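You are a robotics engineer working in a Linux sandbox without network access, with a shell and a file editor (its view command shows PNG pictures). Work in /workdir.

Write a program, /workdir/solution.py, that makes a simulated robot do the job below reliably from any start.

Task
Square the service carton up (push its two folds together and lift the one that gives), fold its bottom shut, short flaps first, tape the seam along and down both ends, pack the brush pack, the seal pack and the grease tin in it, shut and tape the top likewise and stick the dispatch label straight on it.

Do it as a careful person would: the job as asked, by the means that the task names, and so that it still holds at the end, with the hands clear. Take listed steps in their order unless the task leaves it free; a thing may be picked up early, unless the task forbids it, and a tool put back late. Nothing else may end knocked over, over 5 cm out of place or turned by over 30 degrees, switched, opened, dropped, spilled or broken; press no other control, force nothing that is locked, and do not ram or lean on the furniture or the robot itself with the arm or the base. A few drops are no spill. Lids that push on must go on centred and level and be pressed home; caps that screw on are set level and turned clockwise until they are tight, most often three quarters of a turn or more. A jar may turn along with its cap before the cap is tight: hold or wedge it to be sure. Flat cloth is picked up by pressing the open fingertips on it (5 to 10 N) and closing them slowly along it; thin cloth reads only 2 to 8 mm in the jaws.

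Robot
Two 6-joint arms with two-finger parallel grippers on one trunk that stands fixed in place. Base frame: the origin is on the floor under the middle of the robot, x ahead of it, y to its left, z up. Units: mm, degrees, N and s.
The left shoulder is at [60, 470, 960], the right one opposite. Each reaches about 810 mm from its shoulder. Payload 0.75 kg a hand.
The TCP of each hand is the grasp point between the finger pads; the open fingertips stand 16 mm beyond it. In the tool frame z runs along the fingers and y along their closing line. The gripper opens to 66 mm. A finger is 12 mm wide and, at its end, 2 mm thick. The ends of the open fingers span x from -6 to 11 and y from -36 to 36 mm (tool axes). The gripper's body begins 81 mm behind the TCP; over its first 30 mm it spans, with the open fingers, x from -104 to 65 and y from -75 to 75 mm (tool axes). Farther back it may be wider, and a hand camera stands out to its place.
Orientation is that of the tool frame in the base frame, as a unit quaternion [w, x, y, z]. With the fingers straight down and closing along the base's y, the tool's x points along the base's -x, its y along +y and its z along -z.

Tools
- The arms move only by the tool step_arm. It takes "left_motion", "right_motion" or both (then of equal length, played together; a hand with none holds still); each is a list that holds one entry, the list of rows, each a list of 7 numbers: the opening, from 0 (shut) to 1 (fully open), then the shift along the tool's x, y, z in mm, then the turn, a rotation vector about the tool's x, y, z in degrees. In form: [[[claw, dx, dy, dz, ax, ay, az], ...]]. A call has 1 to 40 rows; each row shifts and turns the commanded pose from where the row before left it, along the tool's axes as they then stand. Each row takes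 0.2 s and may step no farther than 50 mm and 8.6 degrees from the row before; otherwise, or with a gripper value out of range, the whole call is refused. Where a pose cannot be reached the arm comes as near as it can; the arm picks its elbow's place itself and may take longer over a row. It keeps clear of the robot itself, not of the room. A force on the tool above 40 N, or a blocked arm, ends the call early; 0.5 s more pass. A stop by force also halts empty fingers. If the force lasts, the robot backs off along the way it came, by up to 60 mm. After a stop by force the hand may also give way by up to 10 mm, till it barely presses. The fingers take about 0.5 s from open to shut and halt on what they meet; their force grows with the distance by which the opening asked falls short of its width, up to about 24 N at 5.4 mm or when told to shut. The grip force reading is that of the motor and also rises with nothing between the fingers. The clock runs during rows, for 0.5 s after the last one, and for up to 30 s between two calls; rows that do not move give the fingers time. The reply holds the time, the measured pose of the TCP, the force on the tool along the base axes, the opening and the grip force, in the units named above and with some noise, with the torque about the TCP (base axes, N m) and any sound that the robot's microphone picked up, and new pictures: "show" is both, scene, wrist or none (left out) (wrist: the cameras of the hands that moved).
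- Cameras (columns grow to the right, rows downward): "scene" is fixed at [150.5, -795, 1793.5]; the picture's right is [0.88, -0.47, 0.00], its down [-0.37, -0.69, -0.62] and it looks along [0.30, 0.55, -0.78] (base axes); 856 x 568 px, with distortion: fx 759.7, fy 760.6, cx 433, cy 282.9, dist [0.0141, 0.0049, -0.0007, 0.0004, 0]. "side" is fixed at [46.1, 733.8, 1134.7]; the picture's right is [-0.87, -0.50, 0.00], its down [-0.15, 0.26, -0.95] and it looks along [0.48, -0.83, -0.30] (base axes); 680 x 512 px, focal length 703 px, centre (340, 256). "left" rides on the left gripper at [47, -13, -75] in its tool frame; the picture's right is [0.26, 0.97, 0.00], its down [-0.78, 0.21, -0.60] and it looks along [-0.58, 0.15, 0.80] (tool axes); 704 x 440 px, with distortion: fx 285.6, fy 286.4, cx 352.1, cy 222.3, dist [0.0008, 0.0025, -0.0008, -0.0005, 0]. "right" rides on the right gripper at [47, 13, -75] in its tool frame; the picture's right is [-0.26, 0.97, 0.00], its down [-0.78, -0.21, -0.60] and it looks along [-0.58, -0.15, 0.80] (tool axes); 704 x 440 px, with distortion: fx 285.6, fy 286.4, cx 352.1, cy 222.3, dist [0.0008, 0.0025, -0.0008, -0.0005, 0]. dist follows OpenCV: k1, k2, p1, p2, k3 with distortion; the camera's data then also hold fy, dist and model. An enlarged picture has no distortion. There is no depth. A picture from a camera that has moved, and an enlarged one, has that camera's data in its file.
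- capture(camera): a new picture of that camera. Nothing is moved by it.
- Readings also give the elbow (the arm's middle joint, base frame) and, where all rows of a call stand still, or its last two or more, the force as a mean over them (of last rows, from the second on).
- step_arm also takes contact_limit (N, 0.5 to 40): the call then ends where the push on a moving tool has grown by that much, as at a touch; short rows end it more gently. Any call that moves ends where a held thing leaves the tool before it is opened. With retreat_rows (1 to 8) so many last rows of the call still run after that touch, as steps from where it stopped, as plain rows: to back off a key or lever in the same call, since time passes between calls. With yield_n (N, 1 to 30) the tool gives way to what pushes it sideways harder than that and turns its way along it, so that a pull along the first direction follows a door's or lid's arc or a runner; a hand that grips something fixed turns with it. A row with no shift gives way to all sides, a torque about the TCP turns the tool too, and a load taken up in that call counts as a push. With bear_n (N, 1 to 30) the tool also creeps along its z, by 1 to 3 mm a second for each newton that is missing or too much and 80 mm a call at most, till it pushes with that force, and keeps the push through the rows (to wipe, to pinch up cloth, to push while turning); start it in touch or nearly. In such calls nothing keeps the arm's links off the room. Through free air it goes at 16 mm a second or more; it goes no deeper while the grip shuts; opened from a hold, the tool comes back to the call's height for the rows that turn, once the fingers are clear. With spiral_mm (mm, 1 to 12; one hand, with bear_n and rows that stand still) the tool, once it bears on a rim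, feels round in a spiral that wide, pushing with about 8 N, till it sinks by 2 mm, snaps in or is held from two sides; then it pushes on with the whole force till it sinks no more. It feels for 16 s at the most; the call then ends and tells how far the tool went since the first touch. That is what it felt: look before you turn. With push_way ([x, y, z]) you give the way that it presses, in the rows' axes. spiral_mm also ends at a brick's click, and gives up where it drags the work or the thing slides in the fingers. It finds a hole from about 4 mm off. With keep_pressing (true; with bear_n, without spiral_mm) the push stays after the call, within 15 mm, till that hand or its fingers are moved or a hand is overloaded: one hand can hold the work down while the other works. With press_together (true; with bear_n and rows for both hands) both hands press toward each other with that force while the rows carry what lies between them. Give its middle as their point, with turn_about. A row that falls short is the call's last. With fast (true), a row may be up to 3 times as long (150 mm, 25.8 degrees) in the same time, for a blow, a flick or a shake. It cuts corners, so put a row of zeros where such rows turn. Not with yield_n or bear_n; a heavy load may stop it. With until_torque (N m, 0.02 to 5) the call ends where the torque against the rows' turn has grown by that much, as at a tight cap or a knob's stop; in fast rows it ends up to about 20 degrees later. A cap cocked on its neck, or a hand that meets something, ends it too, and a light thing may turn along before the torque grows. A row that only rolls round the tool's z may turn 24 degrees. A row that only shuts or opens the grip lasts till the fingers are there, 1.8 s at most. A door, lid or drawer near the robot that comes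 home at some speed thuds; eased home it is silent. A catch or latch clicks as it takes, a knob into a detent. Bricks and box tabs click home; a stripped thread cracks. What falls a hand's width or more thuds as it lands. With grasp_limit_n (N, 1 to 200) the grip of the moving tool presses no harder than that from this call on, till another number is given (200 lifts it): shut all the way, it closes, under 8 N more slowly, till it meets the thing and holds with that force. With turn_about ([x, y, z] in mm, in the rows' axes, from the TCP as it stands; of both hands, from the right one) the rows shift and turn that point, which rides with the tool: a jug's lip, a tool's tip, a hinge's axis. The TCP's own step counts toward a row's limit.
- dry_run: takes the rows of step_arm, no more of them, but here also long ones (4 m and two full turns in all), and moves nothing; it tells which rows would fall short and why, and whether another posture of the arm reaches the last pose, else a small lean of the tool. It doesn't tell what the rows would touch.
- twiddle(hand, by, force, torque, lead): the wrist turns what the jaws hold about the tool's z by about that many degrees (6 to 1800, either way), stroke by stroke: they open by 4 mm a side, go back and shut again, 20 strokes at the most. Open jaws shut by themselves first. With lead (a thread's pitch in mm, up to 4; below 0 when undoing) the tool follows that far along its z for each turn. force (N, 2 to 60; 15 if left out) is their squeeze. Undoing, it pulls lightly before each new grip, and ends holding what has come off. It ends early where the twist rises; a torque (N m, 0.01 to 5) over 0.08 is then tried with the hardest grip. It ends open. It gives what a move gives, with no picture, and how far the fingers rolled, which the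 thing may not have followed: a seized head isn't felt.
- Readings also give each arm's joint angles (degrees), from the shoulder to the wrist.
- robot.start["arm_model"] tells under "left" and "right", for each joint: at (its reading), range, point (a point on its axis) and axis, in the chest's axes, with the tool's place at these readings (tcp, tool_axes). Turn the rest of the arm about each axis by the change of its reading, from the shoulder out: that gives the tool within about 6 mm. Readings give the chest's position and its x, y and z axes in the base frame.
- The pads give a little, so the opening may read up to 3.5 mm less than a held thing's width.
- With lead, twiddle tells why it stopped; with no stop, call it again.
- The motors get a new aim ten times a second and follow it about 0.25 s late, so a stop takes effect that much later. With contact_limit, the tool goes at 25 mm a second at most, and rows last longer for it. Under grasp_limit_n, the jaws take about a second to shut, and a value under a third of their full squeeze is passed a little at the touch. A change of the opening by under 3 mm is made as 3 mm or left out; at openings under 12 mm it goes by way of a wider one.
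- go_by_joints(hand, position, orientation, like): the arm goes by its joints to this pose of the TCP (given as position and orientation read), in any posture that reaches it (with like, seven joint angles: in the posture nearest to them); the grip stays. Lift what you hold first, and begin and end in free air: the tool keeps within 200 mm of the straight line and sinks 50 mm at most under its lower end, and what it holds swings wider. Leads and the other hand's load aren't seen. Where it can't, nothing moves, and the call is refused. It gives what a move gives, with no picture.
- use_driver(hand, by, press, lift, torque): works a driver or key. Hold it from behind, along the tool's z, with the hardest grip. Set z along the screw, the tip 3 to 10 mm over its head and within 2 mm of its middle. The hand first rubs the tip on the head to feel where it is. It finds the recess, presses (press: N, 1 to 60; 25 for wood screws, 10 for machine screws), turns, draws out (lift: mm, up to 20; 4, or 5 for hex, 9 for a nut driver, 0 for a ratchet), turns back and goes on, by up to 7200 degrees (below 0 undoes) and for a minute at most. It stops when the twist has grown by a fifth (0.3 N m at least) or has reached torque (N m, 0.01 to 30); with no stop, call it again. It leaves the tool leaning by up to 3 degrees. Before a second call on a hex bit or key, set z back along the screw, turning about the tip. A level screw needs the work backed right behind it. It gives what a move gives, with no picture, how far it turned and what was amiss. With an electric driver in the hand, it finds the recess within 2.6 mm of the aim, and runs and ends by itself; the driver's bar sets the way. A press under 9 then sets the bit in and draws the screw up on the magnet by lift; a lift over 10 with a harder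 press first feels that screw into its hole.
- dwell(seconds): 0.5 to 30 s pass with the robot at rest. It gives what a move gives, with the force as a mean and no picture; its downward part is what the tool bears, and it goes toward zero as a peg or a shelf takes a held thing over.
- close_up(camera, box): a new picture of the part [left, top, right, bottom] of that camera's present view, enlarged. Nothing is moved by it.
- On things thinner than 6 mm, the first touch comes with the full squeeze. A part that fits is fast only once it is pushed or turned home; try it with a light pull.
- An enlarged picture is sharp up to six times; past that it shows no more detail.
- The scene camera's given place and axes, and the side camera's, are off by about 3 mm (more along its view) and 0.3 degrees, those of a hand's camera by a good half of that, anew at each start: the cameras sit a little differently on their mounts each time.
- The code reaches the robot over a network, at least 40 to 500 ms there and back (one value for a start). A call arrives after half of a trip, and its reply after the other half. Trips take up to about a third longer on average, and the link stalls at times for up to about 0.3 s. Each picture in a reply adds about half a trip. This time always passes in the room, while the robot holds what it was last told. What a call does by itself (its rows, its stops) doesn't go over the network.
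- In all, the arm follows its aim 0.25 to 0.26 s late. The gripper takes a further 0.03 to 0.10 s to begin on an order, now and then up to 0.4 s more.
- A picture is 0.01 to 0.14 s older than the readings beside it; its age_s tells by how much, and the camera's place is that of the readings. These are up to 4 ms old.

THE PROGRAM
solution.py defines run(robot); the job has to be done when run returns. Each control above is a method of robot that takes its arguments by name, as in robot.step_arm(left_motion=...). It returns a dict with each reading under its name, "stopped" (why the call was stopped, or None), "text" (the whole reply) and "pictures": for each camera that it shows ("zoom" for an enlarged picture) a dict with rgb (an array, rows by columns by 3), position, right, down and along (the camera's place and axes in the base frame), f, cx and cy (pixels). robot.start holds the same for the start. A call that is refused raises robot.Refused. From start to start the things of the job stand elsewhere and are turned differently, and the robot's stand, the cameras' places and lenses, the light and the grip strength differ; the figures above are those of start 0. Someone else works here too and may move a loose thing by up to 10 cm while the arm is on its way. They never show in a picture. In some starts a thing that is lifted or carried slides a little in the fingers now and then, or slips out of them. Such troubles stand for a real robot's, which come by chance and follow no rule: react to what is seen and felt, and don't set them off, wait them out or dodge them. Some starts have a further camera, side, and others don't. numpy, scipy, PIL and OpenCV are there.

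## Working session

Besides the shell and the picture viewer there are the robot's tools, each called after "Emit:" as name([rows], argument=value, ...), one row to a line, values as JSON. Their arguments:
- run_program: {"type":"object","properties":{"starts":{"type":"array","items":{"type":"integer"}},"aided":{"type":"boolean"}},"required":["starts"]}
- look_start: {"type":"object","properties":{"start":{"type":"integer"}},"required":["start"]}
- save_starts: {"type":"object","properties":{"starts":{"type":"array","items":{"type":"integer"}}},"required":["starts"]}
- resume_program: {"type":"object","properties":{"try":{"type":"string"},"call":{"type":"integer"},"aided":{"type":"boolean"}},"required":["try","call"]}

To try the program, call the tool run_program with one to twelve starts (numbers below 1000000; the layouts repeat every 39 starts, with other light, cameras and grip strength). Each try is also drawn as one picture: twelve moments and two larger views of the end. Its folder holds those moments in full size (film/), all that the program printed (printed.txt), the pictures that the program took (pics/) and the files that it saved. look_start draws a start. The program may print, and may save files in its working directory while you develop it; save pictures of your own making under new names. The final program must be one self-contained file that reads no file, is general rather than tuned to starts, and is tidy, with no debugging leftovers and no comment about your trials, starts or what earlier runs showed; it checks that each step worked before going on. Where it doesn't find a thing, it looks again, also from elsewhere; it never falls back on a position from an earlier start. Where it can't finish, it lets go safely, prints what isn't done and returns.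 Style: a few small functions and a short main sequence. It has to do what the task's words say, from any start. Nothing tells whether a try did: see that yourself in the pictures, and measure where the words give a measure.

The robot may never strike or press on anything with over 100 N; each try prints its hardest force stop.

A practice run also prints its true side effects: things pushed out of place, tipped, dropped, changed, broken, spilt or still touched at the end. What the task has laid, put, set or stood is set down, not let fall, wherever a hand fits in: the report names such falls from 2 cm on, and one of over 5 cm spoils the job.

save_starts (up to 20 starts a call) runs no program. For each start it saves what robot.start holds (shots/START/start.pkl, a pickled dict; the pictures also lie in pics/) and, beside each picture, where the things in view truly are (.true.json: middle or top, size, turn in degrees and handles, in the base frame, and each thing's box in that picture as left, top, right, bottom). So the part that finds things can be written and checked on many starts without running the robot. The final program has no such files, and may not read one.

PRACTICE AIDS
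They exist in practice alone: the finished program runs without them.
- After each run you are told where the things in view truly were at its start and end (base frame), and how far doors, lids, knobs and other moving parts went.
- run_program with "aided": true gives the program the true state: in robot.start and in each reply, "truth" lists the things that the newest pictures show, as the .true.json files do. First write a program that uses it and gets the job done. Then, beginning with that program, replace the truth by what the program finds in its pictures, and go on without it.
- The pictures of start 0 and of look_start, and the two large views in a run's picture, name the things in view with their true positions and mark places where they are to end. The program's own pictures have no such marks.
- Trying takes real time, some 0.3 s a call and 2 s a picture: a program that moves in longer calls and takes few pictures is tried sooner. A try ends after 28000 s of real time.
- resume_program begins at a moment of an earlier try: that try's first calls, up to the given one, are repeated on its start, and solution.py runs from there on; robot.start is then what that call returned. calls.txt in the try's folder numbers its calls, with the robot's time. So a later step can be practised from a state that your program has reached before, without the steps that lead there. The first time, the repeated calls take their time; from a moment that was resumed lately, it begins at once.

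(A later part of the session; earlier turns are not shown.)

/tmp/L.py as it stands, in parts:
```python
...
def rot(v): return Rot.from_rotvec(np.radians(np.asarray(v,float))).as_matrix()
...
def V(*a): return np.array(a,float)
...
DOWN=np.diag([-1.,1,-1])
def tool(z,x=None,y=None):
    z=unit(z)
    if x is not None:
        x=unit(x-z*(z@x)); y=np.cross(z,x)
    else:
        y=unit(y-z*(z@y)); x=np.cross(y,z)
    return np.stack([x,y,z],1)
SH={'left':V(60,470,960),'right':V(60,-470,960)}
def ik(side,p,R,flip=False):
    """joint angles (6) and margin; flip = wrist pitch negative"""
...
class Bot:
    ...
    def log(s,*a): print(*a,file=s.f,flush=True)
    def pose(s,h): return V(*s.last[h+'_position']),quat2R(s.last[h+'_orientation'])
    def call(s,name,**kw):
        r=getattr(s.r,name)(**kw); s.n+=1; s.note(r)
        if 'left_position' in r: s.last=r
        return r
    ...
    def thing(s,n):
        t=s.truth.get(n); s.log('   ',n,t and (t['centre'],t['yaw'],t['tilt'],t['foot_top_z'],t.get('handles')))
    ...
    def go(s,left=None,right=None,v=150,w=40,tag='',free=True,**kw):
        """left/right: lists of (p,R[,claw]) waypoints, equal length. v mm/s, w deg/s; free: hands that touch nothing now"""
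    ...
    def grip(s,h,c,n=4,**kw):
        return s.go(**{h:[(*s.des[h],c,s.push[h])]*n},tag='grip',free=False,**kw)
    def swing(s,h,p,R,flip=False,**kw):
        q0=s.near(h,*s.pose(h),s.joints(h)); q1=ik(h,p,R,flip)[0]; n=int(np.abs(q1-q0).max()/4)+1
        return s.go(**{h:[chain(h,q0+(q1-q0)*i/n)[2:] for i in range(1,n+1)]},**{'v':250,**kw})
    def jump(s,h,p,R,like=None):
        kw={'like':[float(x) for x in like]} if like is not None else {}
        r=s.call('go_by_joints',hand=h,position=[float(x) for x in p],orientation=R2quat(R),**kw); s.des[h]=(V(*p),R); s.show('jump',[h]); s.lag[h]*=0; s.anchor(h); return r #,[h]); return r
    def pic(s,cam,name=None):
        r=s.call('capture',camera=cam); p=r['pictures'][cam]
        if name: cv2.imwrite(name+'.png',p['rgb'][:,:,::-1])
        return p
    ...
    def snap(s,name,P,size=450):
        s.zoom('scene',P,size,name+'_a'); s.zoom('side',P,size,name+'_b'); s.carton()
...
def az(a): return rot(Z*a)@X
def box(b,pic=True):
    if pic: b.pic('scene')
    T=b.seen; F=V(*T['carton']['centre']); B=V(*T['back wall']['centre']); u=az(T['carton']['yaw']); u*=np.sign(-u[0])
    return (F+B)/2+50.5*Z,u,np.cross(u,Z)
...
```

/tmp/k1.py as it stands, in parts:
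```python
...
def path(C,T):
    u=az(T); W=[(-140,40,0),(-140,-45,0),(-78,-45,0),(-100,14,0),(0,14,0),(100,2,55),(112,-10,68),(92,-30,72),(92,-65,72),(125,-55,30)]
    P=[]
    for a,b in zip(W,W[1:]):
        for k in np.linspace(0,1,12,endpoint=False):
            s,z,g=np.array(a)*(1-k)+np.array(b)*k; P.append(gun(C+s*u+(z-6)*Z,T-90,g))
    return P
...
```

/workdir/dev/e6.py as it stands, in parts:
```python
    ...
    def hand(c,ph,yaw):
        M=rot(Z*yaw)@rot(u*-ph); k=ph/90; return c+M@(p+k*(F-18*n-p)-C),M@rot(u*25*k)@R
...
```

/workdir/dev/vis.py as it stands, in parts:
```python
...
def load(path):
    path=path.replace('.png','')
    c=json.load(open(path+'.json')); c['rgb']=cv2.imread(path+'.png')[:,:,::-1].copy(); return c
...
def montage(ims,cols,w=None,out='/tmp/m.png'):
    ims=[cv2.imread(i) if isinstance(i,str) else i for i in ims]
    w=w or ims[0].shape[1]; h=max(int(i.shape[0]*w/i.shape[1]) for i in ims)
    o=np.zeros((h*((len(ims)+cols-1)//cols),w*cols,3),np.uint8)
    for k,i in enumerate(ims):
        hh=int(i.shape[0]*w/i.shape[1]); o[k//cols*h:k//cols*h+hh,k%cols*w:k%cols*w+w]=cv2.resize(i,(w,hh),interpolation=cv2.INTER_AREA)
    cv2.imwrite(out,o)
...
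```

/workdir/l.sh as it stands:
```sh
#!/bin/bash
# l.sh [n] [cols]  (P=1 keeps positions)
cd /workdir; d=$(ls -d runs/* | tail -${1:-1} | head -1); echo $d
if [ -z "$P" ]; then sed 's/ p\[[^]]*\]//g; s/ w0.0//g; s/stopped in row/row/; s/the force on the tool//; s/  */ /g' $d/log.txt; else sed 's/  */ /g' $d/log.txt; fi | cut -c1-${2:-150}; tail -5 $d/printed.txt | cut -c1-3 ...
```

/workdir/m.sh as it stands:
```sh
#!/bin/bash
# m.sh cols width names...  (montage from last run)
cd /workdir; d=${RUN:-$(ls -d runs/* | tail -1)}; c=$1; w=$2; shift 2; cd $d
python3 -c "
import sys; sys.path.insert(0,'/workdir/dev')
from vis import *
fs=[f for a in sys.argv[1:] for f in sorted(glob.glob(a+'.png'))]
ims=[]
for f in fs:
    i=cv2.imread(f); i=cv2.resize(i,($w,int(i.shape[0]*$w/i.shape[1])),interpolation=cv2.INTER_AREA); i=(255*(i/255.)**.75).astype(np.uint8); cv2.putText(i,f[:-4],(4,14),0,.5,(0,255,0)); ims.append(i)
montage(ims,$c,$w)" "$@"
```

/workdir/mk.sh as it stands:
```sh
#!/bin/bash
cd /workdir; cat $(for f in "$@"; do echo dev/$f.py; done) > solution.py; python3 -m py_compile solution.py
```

View /tmp/m.png

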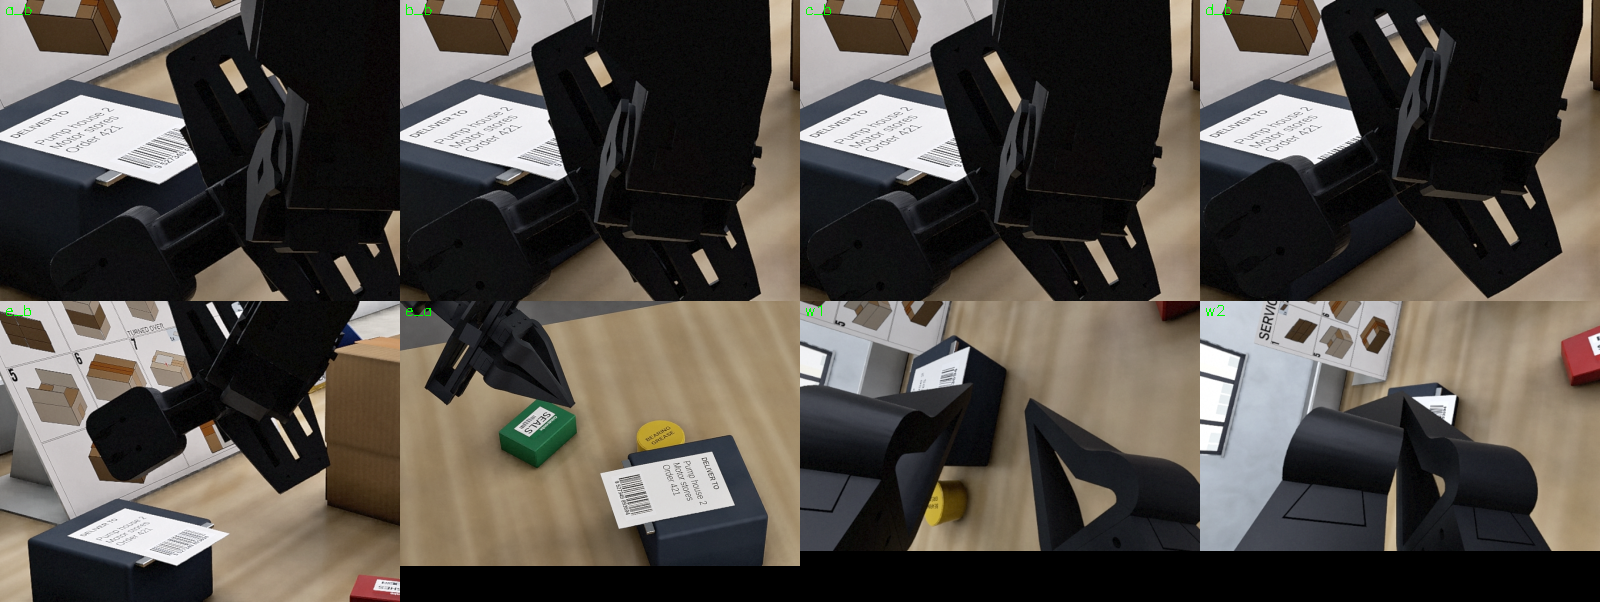

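```bash
cd /workdir; cat > dev/l2.py <<'E'
def lab(E,d,pitch,psi,depth):
    k=np.cross(Z,d); M=rot(k*pitch); n=M@Z; z=M@rot(Z*psi)@d; R=tool(z,y=-n)
    return (E+depth*d-14*z-R@V(2,0,0),R)
def run(robot):
    b=Bot(robot); b.claw['right']=0; b.claw['left']=0; C,u,l=box(b)
    p,R=b.pose('right'); b.go(right=(p+V(0,-60,120),R))
    p,R=b.pose('left'); b.go(left=[(p+80*Z,R),(p+V(0,200,140),R)]); b.pic('scene')
    t=b.seen['dispatch label']; P=V(*t['centre']); d=az(t['yaw']+90); E=P-57*d
    b.claw['left']=.5; L=lambda E,p=15:lab(E,d,p,-25,8)
    b.swing('left',*L(E-50*d+80*Z),flip=True); b.go(left=L(E-35*d),v=60); b.pic('left','w1'); b.snap('a',E,160)
    b.go(left=L(E),v=20,contact_limit=12); b.snap('b',E,160); b.pic('left','w2'); b.grip('left',0,6); b.snap('c',E,160); b.thing('dispatch label')
    b.go(left=L(E-10*d+25*Z),v=30); b.snap('d',E,160); b.thing('dispatch label'); b.thing('label feeder')
    b.go(left=L(E-30*d+130*Z),v=40); b.snap('e',E+80*Z,240); b.pic('left','w3'); b.thing('dispatch label'); b.thing('label feeder')
E
./mk.sh lib0 h0 l2
```

```text
(no output)
```

Emit:
resume_program(try="054_start1", call=268, aided=true)

```text
start 1: the program ran to its end; ended at 843 s after 25 calls; force stops 0; side effects: sk label is still touched; sk gun is still touched; picture: runs/058_start1/film.png
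truly, at the start (base frame, mm): service carton middle [435.0, -66.0, 742.0], turned -100.0 degrees; brush pack middle [335.0, 120.0, 755.0], turned 16.0 degrees; service carton inside top [391.0, -59.0, 818.0], turned -100.0 degrees; seal pack middle [433.0, 399.0, 753.0], turned -142.0 degrees; grease tin middle [553.0, 334.0, 757.0], turned 23.0 degrees; dispatch label middle [525.0, 218.0, 815.0], turned -91.0 degrees; label feeder middle [551.0, 217.0, 777.0], turned -91.0 degrees; service carton front bottom flap middle [348.0, -51.0, 742.0], turned to 0.0 degrees (shut 90.0, open 0.0); service carton back bottom flap middle [322.0, -199.0, 751.0], turned to 0.0 degrees (shut 90.0, open 0.0); service carton left bottom flap middle [358.0, -17.0, 748.0], turned to 0.0 degrees (shut 90.0, open 0.0); service carton back wall middle [410.0, -214.0, 751.0], turned to 178.0 degrees (shut 90.0, open 0.0); service carton left wall middle [441.0, -32.0, 748.0], turned to 2.0 degrees (shut 90.0, open 0.0); service carton right bottom flap middle [320.0, -234.0, 744.0], turned to -0.0 degrees (shut 90.0, open 0.0); service carton right wall middle [404.0, -249.0, 744.0], turned to 2.0 degrees (shut 90.0, open 0.0); service carton front top flap middle [523.0, -81.0, 742.0], turned to 0.0 degrees (shut 90.0, open 0.0); service carton left top flap middle [525.0, -46.0, 748.0], turned to 0.0 degrees (shut 90.0, open 0.0)
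truly, at the end (base frame, mm): service carton middle [413.0, -83.0, 866.0], turned 170.0 degrees; brush pack middle [335.0, 120.0, 755.0], turned 16.0 degrees; service carton inside top [400.0, -159.0, 911.0], turned 170.0 degrees; seal pack middle [433.0, 399.0, 753.0], turned -142.0 degrees; grease tin middle [553.0, 334.0, 757.0], turned 23.0 degrees; dispatch label middle [489.0, 220.0, 930.0], turned -91.0 degrees; red tape gun middle [177.0, -172.0, 1130.0], turned -38.0 degrees; label feeder middle [551.0, 217.0, 777.0], turned -91.0 degrees; service carton right bottom flap middle [325.0, -147.0, 913.0], turned to 90.0 degrees (shut 90.0, open 0.0); service carton right wall middle [288.0, -139.0, 866.0], turned to 88.0 degrees (shut 90.0, open 0.0); service carton back bottom flap middle [389.0, -196.0, 917.0], turned to 90.2 degrees (shut 90.0, open 0.0); service carton front bottom flap middle [407.0, -121.0, 917.0], turned to 90.3 degrees (shut 90.0, open 0.0); service carton front top flap middle [413.0, -84.0, 778.0], turned to 1.6 degrees (shut 90.0, open 0.0); service carton back wall middle [382.0, -233.0, 866.0], turned to 92.0 degrees (shut 90.0, open 0.0); service carton left bottom flap middle [471.0, -170.0, 913.0], turned to 90.0 degrees (shut 90.0, open 0.0); service carton right top flap middle [288.0, -139.0, 782.0], turned to 0.0 degrees (shut 90.0, open 0.0)
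truly, parts that move: service carton front bottom flap turns from 90 (shut) to 0 (open) degrees: 0 at the start, 0 to 90.3 on the way, 90.3 at the end; service carton back bottom flap turns from 90 (shut) to 0 (open) degrees: 0 at the start, 0 to 90.2 on the way, 90.2 at the end; service carton left bottom flap turns from 90 (shut) to 0 (open) degrees: 0 at the start, 0 to 90 on the way, 90 at the end; service carton back wall turns from 90 (shut) to 0 (open) degrees: 178 at the start, 92 to 178 on the way, 92 at the end; service carton left wall turns from 90 (shut) to 0 (open) degrees: 2 at the start, 2 to 88 on the way, 88 at the end; service carton right bottom flap turns from 90 (shut) to 0 (open) degrees: -0 at the start, -0 to 90 on the way, 90 at the end; service carton right wall turns from 90 (shut) to 0 (open) degrees: 2 at the start, 2 to 88 on the way, 88 at the end; service carton front top flap turns from 90 (shut) to 0 (open) degrees: 0 at the start, 0 to 3.8 on the way, 1.6 at the end
```

```bash
cd /workdir; ./l.sh 1 200 | grep -v '^ c\['; ./m.sh 4 400 '[b-e]_a' 'e_b' 'w?'
```

```text
runs/058_start1
#2 t818 R e[-1.9 2.7 -1.2] r0.1 F[-0.6 1.4 -8.6] w22.9
#3 t821 L e[ -3.2 -8. -41.3] r6.9 F[ 6.9 -7.1 2. ]
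#5 t829 L e[ 0.8 -2.7 3.5] r0.7 F[ 1.8 -1.3 3.9] w32.9
#6 t831 L e[ 1.2 -0.3 1.6] r0.7 F[-4. 1.4 5.2] w32.9
#12 t834 L e[-0.7 -0.2 -2.1] r0.5 F[-4.4 1.3 4.5] w32.9
#16 grip t837 L e[-0. 0. -1.7] r0.9 F[-9.6 4.9 7.3] w0.4
 dispatch label ([525.0, 218.0, 818.0], -91.0, 0, [815.0, 821.0], None)
#19 t839 L e[-1.7 1. -1.1] r0.9 F[ 4.9 -1.8 -8. ] w0.2
 dispatch label ([512.0, 219.0, 831.0], -91.0, 18, [815.0, 847.0], None)
 label feeder ([551.0, 217.0, 777.0], -91.0, 0, [740.0, 815.0], None)
#22 t843 L e[-1.6 0.8 0.8] r0.3 F[ 4.6 -4.1 -5.2] w0.2
 dispatch label ([489.0, 220.0, 930.0], -91.0, 29, [905.0, 954.0], None)
 label feeder ([551.0, 217.0, 777.0], -91.0, 0, [740.0, 815.0], None)
```

View /tmp/m.png

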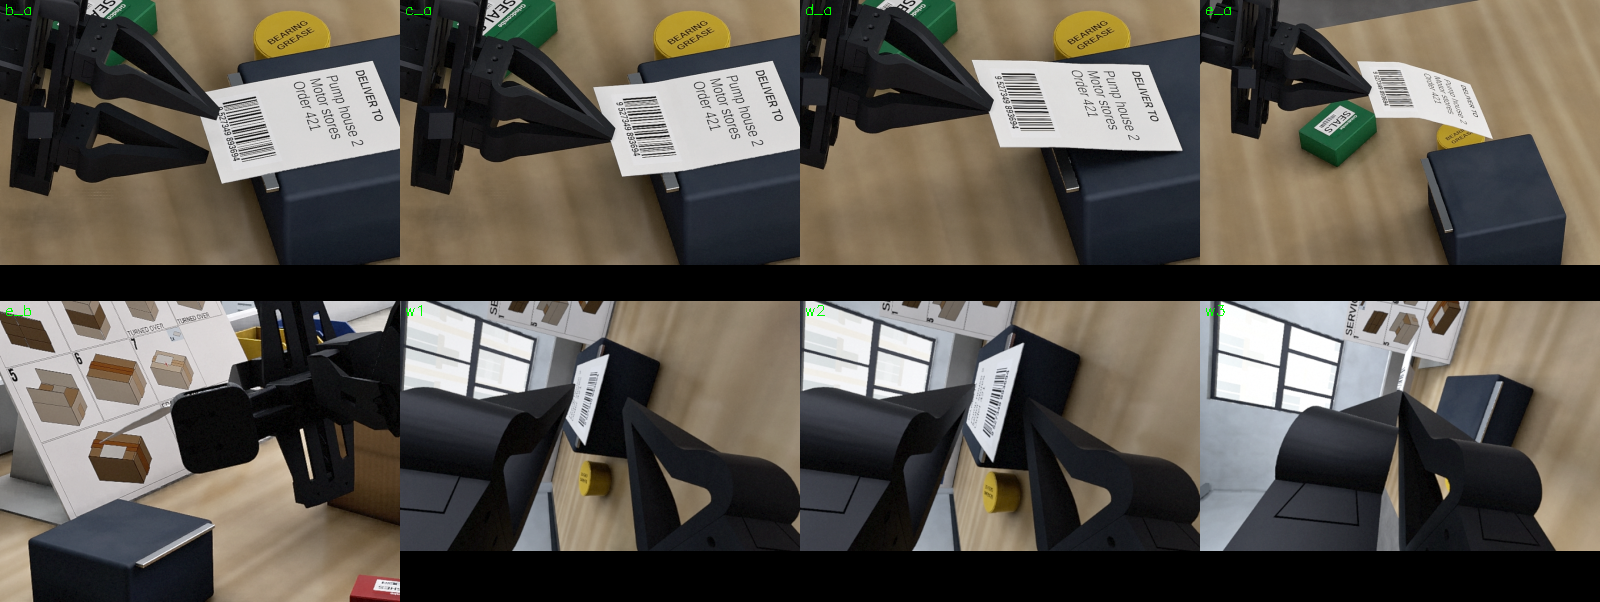

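```bash
cd /workdir
cat > dev/l3.py <<'E'
def lab(E,d,pitch,psi,depth):
    k=np.cross(Z,d); M=rot(k*pitch); n=M@Z; z=M@rot(Z*psi)@d; R=tool(z,y=-n)
    return (E+depth*d-14*z-R@V(2,0,0),R)
def run(robot):
    b=Bot(robot); b.claw['right']=0; b.claw['left']=0; C,u,l=box(b); d=-u; E=C+70*u+15*l
    L=lambda E,p=15,c=0:(*lab(E,d,p,-25,8),c)
    def st(n): b.snap(n,C+10*u,220); b.thing('dispatch label')
    p,R=b.pose('right'); b.go(right=(p+V(0,-200,0),R))
    p,R=b.pose('left'); b.go(left=(p+V(-60,0,90),R)); b.go(left=L(E+100*Z-12*u),v=100); st('a')
    b.go(left=L(E+55*Z-12*u),v=40); st('b')
    b.go(left=L(E+30*Z-4*u,20),v=30); st('c')
    b.go(left=L(E+10*Z,28),v=20); st('d')
    b.go(left=[L(E+10*Z,28,.12)]*4); st('e')
    b.go(left=L(E+16*Z+30*u,28,.12),v=20); st('f')
    b.go(left=L(E+66*Z+40*u,28,0),v=60); st('g')
E
./mk.sh lib0 h0 l3
```

```text
(no output)
```

Emit:
resume_program(try="058_start1", call=293, aided=true)

```text
start 1: the program ran to its end; ended at 864 s after 26 calls; force stops 0; side effects: sk label is still touched; sk gun is still touched; picture: runs/059_start1/film.png
truly, at the start (base frame, mm): service carton middle [435.0, -66.0, 742.0], turned -100.0 degrees; brush pack middle [335.0, 120.0, 755.0], turned 16.0 degrees; service carton inside top [391.0, -59.0, 818.0], turned -100.0 degrees; seal pack middle [433.0, 399.0, 753.0], turned -142.0 degrees; grease tin middle [553.0, 334.0, 757.0], turned 23.0 degrees; dispatch label middle [525.0, 218.0, 815.0], turned -91.0 degrees; label feeder middle [551.0, 217.0, 777.0], turned -91.0 degrees; service carton front bottom flap middle [348.0, -51.0, 742.0], turned to 0.0 degrees (shut 90.0, open 0.0); service carton back bottom flap middle [322.0, -199.0, 751.0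], turned to 0.0 degrees (shut 90.0, open 0.0); service carton left bottom flap middle [358.0, -17.0, 748.0], turned to 0.0 degrees (shut 90.0, open 0.0); service carton back wall middle [410.0, -214.0, 751.0], turned to 178.0 degrees (shut 90.0, open 0.0); service carton left wall middle [441.0, -32.0, 748.0], turned to 2.0 degrees (shut 90.0, open 0.0); service carton right bottom flap middle [320.0, -234.0, 744.0], turned to -0.0 degrees (shut 90.0, open 0.0); service carton right wall middle [404.0, -249.0, 744.0], turned to 2.0 degrees (shut 90.0, open 0.0); service carton front top flap middle [523.0, -81.0, 742.0], turned to 0.0 degrees (shut 90.0, open 0.0); service carton left top flap middle [525.0, -46.0, 748.0], turned to 0.0 degrees (shut 90.0, open 0.0)
truly, at the end (base frame, mm): service carton middle [334.0, -65.0, 875.0], turned 172.0 degrees; brush pack middle [335.0, 120.0, 755.0], turned 16.0 degrees; service carton inside top [320.0, -142.0, 917.0], turned 172.0 degrees; seal pack middle [433.0, 399.0, 753.0], turned -142.0 degrees; grease tin middle [553.0, 334.0, 757.0], turned 23.0 degrees; dispatch label middle [331.0, -122.0, 954.0], turned -97.0 degrees; red tape gun middle [187.0, -335.0, 1134.0], turned -33.0 degrees; service carton front bottom flap middle [325.0, -104.0, 924.0], turned to 90.3 degrees (shut 90.0, open 0.0); service carton right bottom flap middle [245.0, -133.0, 915.0], turned to 90.0 degrees (shut 90.0, open 0.0); service carton back bottom flap middle [310.0, -180.0, 922.0], turned to 90.2 degrees (shut 90.0, open 0.0); service carton left bottom flap middle [391.0, -151.0, 923.0], turned to 90.0 degrees (shut 90.0, open 0.0); service carton right wall middle [210.0, -125.0, 866.0], turned to 88.0 degrees (shut 90.0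, open 0.0); service carton back wall middle [307.0, -217.0, 870.0], turned to 92.0 degrees (shut 90.0, open 0.0); service carton left wall middle [431.0, -157.0, 879.0], turned to 88.0 degrees (shut 90.0, open 0.0); service carton front top flap middle [339.0, -64.0, 786.0], turned to 1.1 degrees (shut 90.0, open 0.0); service carton right top flap middle [215.0, -124.0, 781.0], turned to 0.0 degrees (shut 90.0, open 0.0)
truly, parts that move: service carton front bottom flap turns from 90 (shut) to 0 (open) degrees: 0 at the start, 0 to 90.3 on the way, 90.3 at the end; service carton back bottom flap turns from 90 (shut) to 0 (open) degrees: 0 at the start, 0 to 90.2 on the way, 90.2 at the end; service carton left bottom flap turns from 90 (shut) to 0 (open) degrees: 0 at the start, 0 to 90 on the way, 90 at the end; service carton back wall turns from 90 (shut) to 0 (open) degrees: 178 at the start, 92 to 178 on the way, 92 at the end; service carton left wall turns from 90 (shut) to 0 (open) degrees: 2 at the start, 2 to 88 on the way, 88 at the end; service carton right bottom flap turns from 90 (shut) to 0 (open) degrees: -0 at the start, -0 to 90 on the way, 90 at the end; service carton right wall turns from 90 (shut) to 0 (open) degrees: 2 at the start, 2 to 88 on the way, 88 at the end; service carton front top flap turns from 90 (shut) to 0 (open) degrees: 0 at the start, 0 to 3.8 on the way, 1.1 at the end
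```

```bash
cd /workdir; ./l.sh 1 200 | grep -v '^ c\['; ./m.sh 4 400 '[b-g]_b' 'e_a' 'g_a'
```

```text
runs/059_start1
 !! limit right [ -47.9 -63.7 124.3 -121.9 -119.9 -100.9]
#2 t845 R e[13. 34.9 3.9] r4.4 F[-6. 6.9 0.1] w22.7 STOP right hand out of reach, approached as far as the arm can: row 7 (row 7: joint 4 at its end (1 is at the shoul
#3 t847 L e[-3.1 1.3 3.9] r1.0 F[ 0.2 -0.4 -4.5] w0.2
#4 t851 L e[ 2.2 -0.4 -7.2] r0.8 F[-3.3 10.6 -0.2] w0.2
 dispatch label ([399.0, -136.0, 987.0], -98.0, 30, [961.0, 1012.0], None)
#9 t853 L e[-0.2 -1.3 -0.3] r0.6 F[ 0.9 -1.9 2.3] w0.2
 dispatch label ([397.0, -136.0, 950.0], -98.0, 30, [924.0, 975.0], None)
#12 t855 L e[ 0.3 0. -0.9] r0.5 F[ 1.2 -1. 2.1] w0.2
 dispatch label ([394.0, -135.0, 934.0], -99.0, 17, [919.0, 950.0], None)
#15 t857 L e[ 1.3 -0.4 1.2] r0.7 F[-2.8 5.9 2. ] w0.5
 dispatch label ([393.0, -135.0, 925.0], -99.0, 0, [919.0, 931.0], None)
#18 t859 L e[ 0.9 0.7 -2.1] r0.5 F[ 1.7 -6.2 0.4] w6.5
 dispatch label ([391.0, -133.0, 922.0], -99.0, 0, [919.0, 925.0], None)
#21 t862 L e[-1.3 0.3 -4.5] r0.5 F[ 2.3 -10.8 -3.7] w7.0
 dispatch label ([360.0, -126.0, 924.0], -96.0, 0, [919.0, 929.0], None)
#24 t864 L e[-1.2 -0. -3.4] r0.6 F[ 0.8 0.9 -6.1]
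 dispatch label ([333.0, -121.0, 953.0], -97.0, 84, [924.0, 982.0], None)
```

View /tmp/m.png

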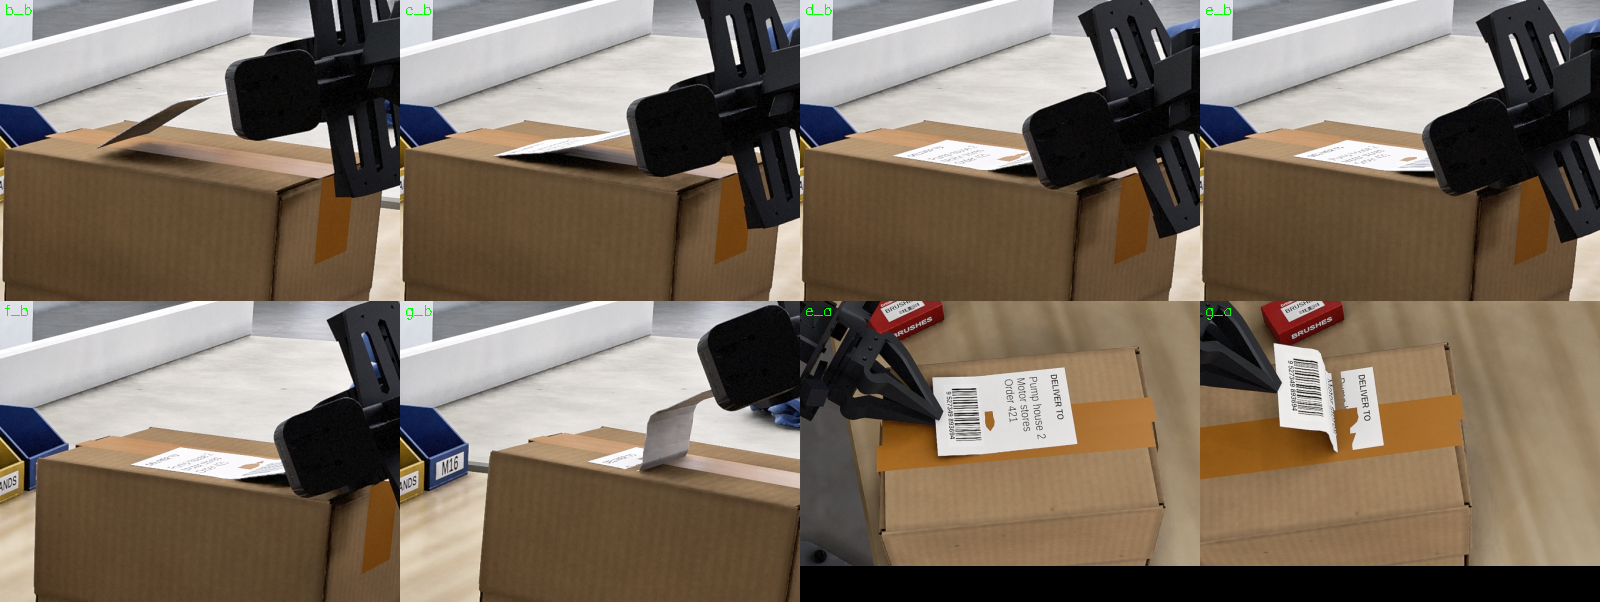

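```bash
cd /workdir
cat dev/camerr.py | head -40; cat dev/vis.py; python3 - <<'E'
import json,glob,pickle
f=sorted(glob.glob('/workdir/shots/1/pics/*right*.true.json'))[0]; t=json.load(open(f)); t=t if isinstance(t,list) else t[list(t)[0]]
print(len(t)); print(t[0]); print(t[3])
s=pickle.load(open('/workdir/shots/1/start.pkl','rb')); print({k:(v if k!='rgb' else v.shape) for k,v in s['pictures']['right'].items()}); print(s['arm_model']['right'])
E
```

```text
from vis import *
from scipy.optimize import least_squares
from scipy.spatial.transform import Rotation as Rot
def corners(t):
    a=np.radians(t['yaw']); ex=np.array([np.cos(a),np.sin(a),0]); ey=np.array([-ex[1],ex[0],0]); s=np.array(t['size'])/2
    if 'tin' in t['name']: return np.array([t['centre']+25*np.array([np.cos(b),np.sin(b),0])+[0,0,k*17] for b in np.arange(0,6.3,.2) for k in(-1,1)])
    return np.array([t['centre']+i*s[0]*ex+j*s[1]*ey+[0,0,k*s[2]] for i in(-1,1) for j in(-1,1) for k in(-1,1)])
for cam in ['scene','left']:
  out=[]
  for s in range(39):
    c=load(f'../shots/{s}/pics/000_{cam}'); T=json.load(open(f'../shots/{s}/pics/000_{cam}.true.json'))['things']
    es=[]
    for t in T:
        if 'box' in t and t['name'] in('brush pack','seal pack','grease tin','dispatch label'):
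            uv=project(c,corners(t)); b=np.r_[uv.min(0),uv.max(0)]; d=np.array(t['box'])-b
            if abs(d[0]-d[2])<5 and abs(d[1]-d[3])<5:
                m=(np.array(t['box'][:2])+t['box'][2:])/2; m0=(b[:2]+b[2:])/2
                es.append(onplane(c,m,t['centre'][2])[0]-onplane(c,m0,t['centre'][2])[0])
    if es: out.append(np.mean(es,0)[:2])
  out=np.array(out); print(cam,len(out),out.mean(0),out.std(0)); print(out.T)
import numpy as np, cv2, json, pickle, glob
np.set_printoptions(precision=1, suppress=True, linewidth=200)
def load(path):
    path=path.replace('.png','')
    c=json.load(open(path+'.json')); c['rgb']=cv2.imread(path+'.png')[:,:,::-1].copy(); return c
def project(c,P):
    P=np.asarray(P,float); d=P-np.array(c['position'])
    z=d@np.array(c['along']); x=d@np.array(c['right'])/z; y=d@np.array(c['down'])/z
    k=c.get('dist')
    if k is not None:
        r2=x*x+y*y; s=1+k[0]*r2+k[1]*r2*r2+k[4]*r2**3
        x,y=x*s+2*k[2]*x*y+k[3]*(r2+2*x*x), y*s+k[2]*(r2+2*y*y)+2*k[3]*x*y
    return np.stack([c['f']*x+c['cx'],c.get('fy',c['f'])*y+c['cy']],-1)
def ray(c,uv):
    uv=np.asarray(uv,float).reshape(-1,1,2)
    K=np.array([[c['f'],0,c['cx']],[0,c.get('fy',c['f']),c['cy']],[0,0,1]])
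    n=cv2.undistortPoints(uv,K,np.array(c.get('dist',[0]*5),float)).reshape(-1,2)
    d=n[:,:1]*np.array(c['right'])+n[:,1:]*np.array(c['down'])+np.array(c['along'])
    return d/np.linalg.norm(d,axis=1)[:,None]
def onplane(c,uv,z):
    d=ray(c,uv); p=np.array(c['position']); return p+d*((z-p[2])/d[:,2:])
def rect(c,o,yaw,z,xr,yr,s=2,grid=20):
    a=np.radians(yaw); ex=np.array([np.cos(a),np.sin(a),0]); ey=np.array([-ex[1],ex[0],0])
    X,Y=np.meshgrid(np.arange(xr[0],xr[1],1/s),np.arange(yr[1],yr[0],-1/s))
    P=np.array([o[0],o[1],z])+X[...,None]*ex+Y[...,None]*ey
    uv=project(c,P).astype(np.float32)
    im=cv2.remap(c['rgb'],uv[...,0],uv[...,1],cv2.INTER_CUBIC)[:,:,::-1].copy()
    if grid:
        for x in range(int(np.ceil(xr[0]/grid))*grid,int(xr[1]),grid):
            for y in range(int(np.ceil(yr[0]/grid))*grid,int(yr[1]),grid):
                cv2.circle(im,(int((x-xr[0])*s),int((yr[1]-y)*s)),1,(255,255,0) if x and y else (255,0,0),-1)
            cv2.putText(im,str(x),(int((x-xr[0])*s)-10,12),0,0.35,(255,255,255))
        for y in range(int(np.ceil(yr[0]/grid))*grid,int(yr[1]),grid): cv2.putText(im,str(y),(0,int((yr[1]-y)*s)+4),0,0.35,(255,255,255))
    return im
def montage(ims,cols,w=None,out='/tmp/m.png'):
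    ims=[cv2.imread(i) if isinstance(i,str) else i for i in ims]
    w=w or ims[0].shape[1]; h=max(int(i.shape[0]*w/i.shape[1]) for i in ims)
    o=np.zeros((h*((len(ims)+cols-1)//cols),w*cols,3),np.uint8)
    for k,i in enumerate(ims):
        hh=int(i.shape[0]*w/i.shape[1]); o[k//cols*h:k//cols*h+hh,k%cols*w:k%cols*w+w]=cv2.resize(i,(w,hh),interpolation=cv2.INTER_AREA)
    cv2.imwrite(out,o)
def rect3(c,o,ex,ey,xr,yr,s=2,grid=20,gamma=1):
    X,Y=np.meshgrid(np.arange(xr[0],xr[1],1/s),np.arange(yr[1],yr[0],-1/s))
    P=np.array(o)+X[...,None]*ex+Y[...,None]*ey
    uv=project(c,P).astype(np.float32)
    im=cv2.remap(c['rgb'],uv[...,0],uv[...,1],cv2.INTER_CUBIC)[:,:,::-1].copy()
    im=(255*(im/255.)**gamma).astype(np.uint8)
    if grid:
        for x in range(int(np.ceil(xr[0]/grid))*grid,int(xr[1]),grid):
            for y in range(int(np.ceil(yr[0]/grid))*grid,int(yr[1]),grid):
                cv2.circle(im,(int((x-xr[0])*s),int((yr[1]-y)*s)),1,(255,255,0) if x and y else (0,0,255),-1)
            cv2.putText(im,str(x),(int((x-xr[0])*s)-10,12),0,0.35,(0,0,255))
        for y in range(int(np.ceil(yr[0]/grid))*grid,int(yr[1]),grid): cv2.putText(im,str(y),(0,int((yr[1]-y)*s)+4),0,0.35,(0,0,255))
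    return imTraceback (most recent call last):
  File "<stdin>", line 3, in <module>
TypeError: object of type 'float' has no len()
```

```bash
cd /workdir; python3 - <<'E'
import json,glob,pickle
f=sorted(glob.glob('/workdir/shots/1/pics/*right*.true.json'))[0]; t=json.load(open(f)); print({k:(v if k!='things' else len(v)) for k,v in t.items()}); t=t['things']
print(t[0]); print(t[3])
s=pickle.load(open('/workdir/shots/1/start.pkl','rb')); print({k:(v if k!='rgb' else v.shape) for k,v in s['pictures']['right'].items()}); print(str(s['arm_model']['right'])[:1300])
E
ls runs/059_start1/pics | head -5; ls runs/056_start0/pics
```

```text
{'time_s': 0.0, 'things': 16}
{'name': 'service carton', 'centre': [435.0, -66.0, 742.0], 'size': [220.0, 101.0, 4.0], 'yaw': -100.0, 'tilt': 0, 'foot_top_z': [740.0, 743.0]}
{'name': 'seal pack', 'centre': [433.0, 399.0, 753.0], 'size': [70.0, 52.0, 26.0], 'yaw': -142.0, 'tilt': 0, 'foot_top_z': [740.0, 766.0]}
{'position': array([ 293.2,  -88.1, 1061.9]), 'right': array([ 0.2543,  0.9671, -0.013 ]), 'down': array([ 0.7806, -0.1973,  0.593 ]), 'along': array([ 0.5709, -0.1609, -0.8051]), 'f': 285.6, 'cx': 352.1, 'cy': 222.3, 'fy': 286.4, 'dist': array([ 0.0008,  0.0025, -0.0008, -0.0005,  0.    ]), 'model': 'radial', 'age_s': 0.029, 'rgb': (440, 704, 3)}
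{'at': [52.83, 21.74, 0.0, 74.16, 0.02, 84.95, 52.76], 'range': [[-175.0, 175.0], [-104.0, 70.0], [0.0, 0.0], [2.0, 178.0], [-175.0, 175.0], [-105.0, 126.0], [-175.0, 175.0]], 'point': [[60.0, -470.0, -48.0], [60.0, -470.0, 0.0], [60.0, -470.0, 0.0], [160.5, -337.4, 256.6], [280.7, -178.8, 236.0], [340.8, -99.6, 225.8], [339.9, -100.8, 121.0]], 'axis': [[0.0, 0.0, 1.0], [-0.7969, 0.6041, 0.0], [0.0, 0.0, 0.0], [-0.7969, 0.6041, 0.0], [0.6009, 0.7927, -0.1028], [-0.7969, 0.6042, 0.0004], [-0.0093, -0.0116, -0.9999]], 'slides': [False, False, False, False, False, False, False], 'tcp': [339.0, -101.9, 26.0], 'tool_axes': [[-1.0, -0.0004, 0.0085], [-0.0005, 0.9999, -0.0116], [-0.0085, -0.0116, -0.9999]]}
355_left.json
355_left.png
356_scene.json
356_scene.png
360_scene.json
000_left.json
000_left.png
000_right.json
000_right.png
000_scene.json
000_scene.png
000_side.json
000_side.png
001_zoom.json
001_zoom.png
002_zoom.json
002_zoom.png
006_left.json
006_left.png
008_left.json
008_left.png
```

```bash
cd /workdir; python3 - <<'E'
import sys; sys.path.insert(0,'dev')
from vis import *
ims=[]
for s in (2,3,5,6,8,9,10,12,14,15,19,21,24,26,27,34,37,30,32,22):
    i=cv2.imread(f'shots/{s}/pics/000_scene.png'); cv2.putText(i,str(s),(8,40),0,1.4,(0,255,0),3); ims.append(i)
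montage(ims,5,380)
E
```

```text
(no output)
```

View /tmp/m.png

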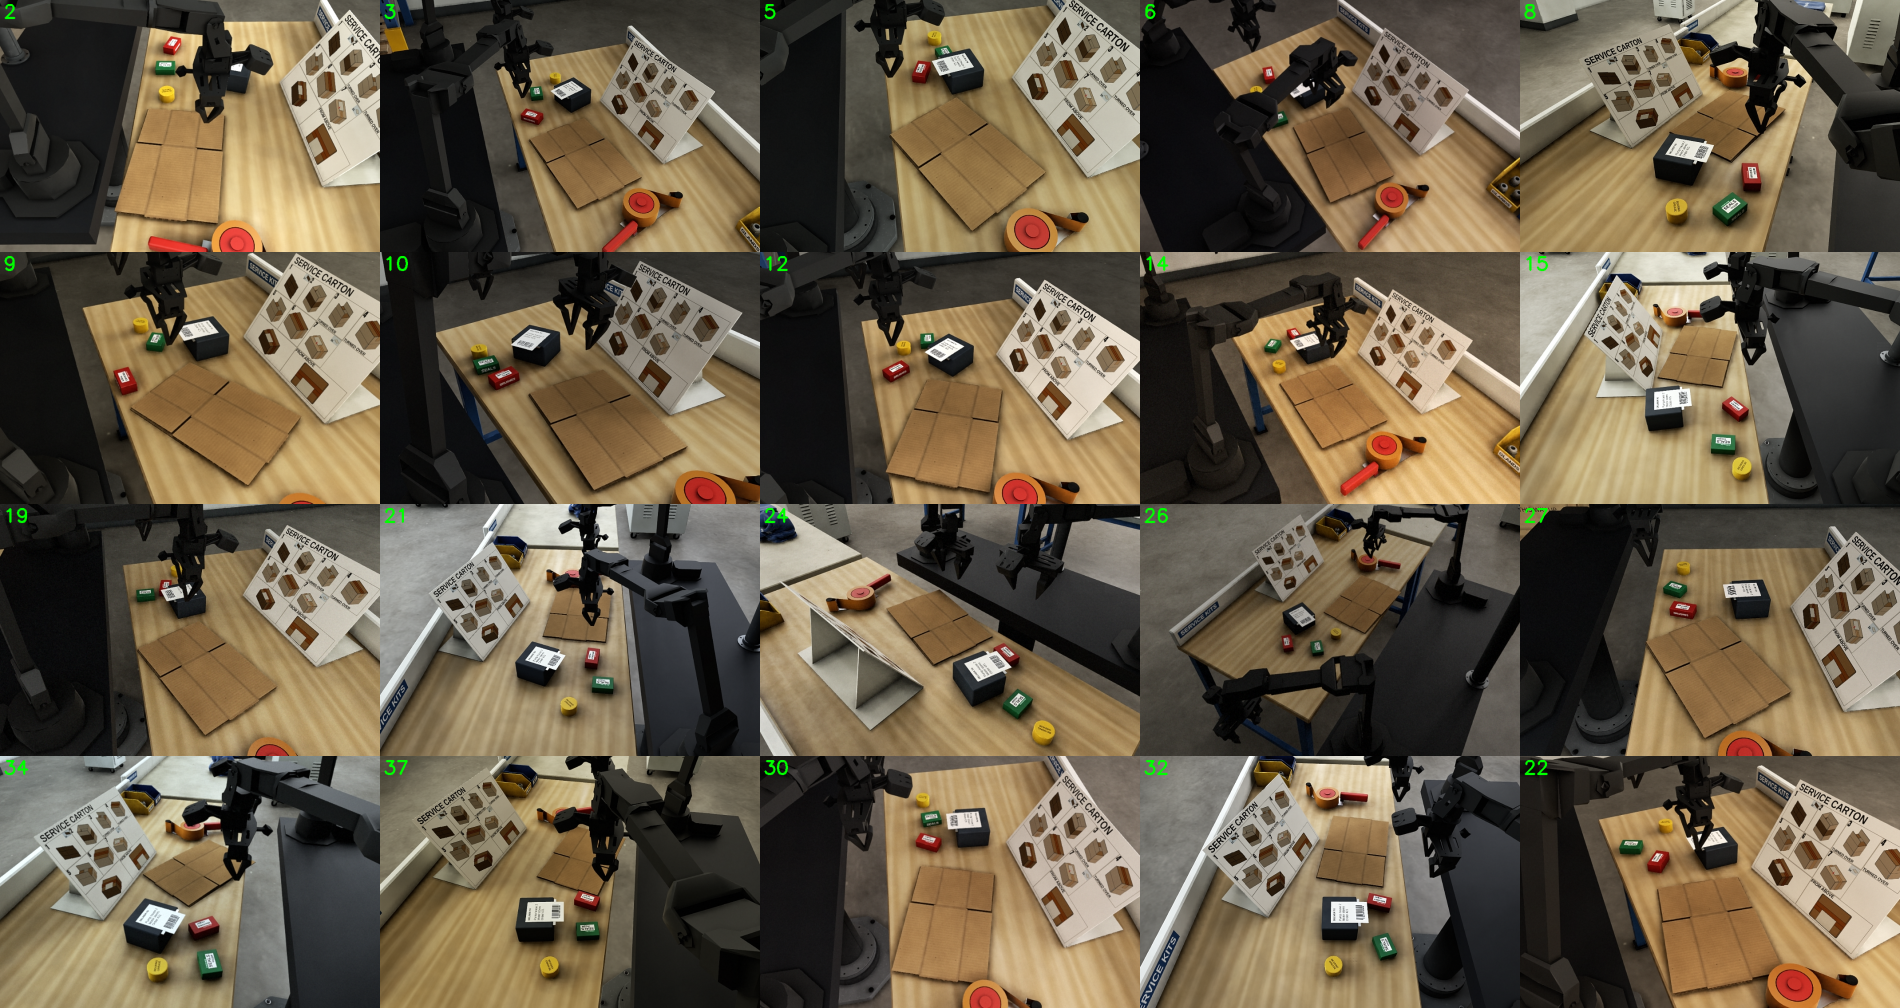

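```bash
cd /workdir; cat > dev/c1.py <<'E'
def run(robot):
    b=Bot(robot); rs=np.random.RandomState(1); D=[]
    PARK={'left':(V(250,450,1100),DOWN),'right':(V(250,-450,1100),DOWN)}
    for h in SH: b.swing(h,*PARK[h])
    D.append(('scene',None,b.pic('scene'))); D.append(('side',None,b.pic('side')))
    for h in SH:
        sg=1 if h=='left' else -1; P=[]
        while len(P)<26:
            p=V(rs.uniform(230,450),rs.uniform(-80,300) if h=='left' else rs.uniform(-500,-50),rs.uniform(930,1080)); t=V(rs.uniform(450,650),rs.uniform(-300,100),760)
            R=tool(t-p,x=Z)@rot(Z*rs.uniform(-110,110))@rot(Y*35); q,d=ik(h,p,R,rs.rand()<.25)
            if d<590 and np.all(q>LO+12) and np.all(q<HI-12) and abs(q[4])>12 and R[2,2]<0 and (p-200*R[:,2])[0]>100: P.append((p,R,q))
        P.sort(key=lambda a:(a[2][4]<0,a[2][3]))
        for p,R,q in P:
            try: b.jump(h,p,R,np.insert(q,2,0))
            except robot.Refused: b.log('refused'); continue
            r=b.call('dwell',seconds=.5); D.append((h,{k:v for k,v in r.items() if k.startswith(h)},b.pic(h)))
        try: b.jump(h,*PARK[h])
        except robot.Refused: pass
    pickle.dump((D,b.seen),open('D.pkl','wb'))
E
./mk.sh lib0 h0 c1
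```

```text
(no output)
```

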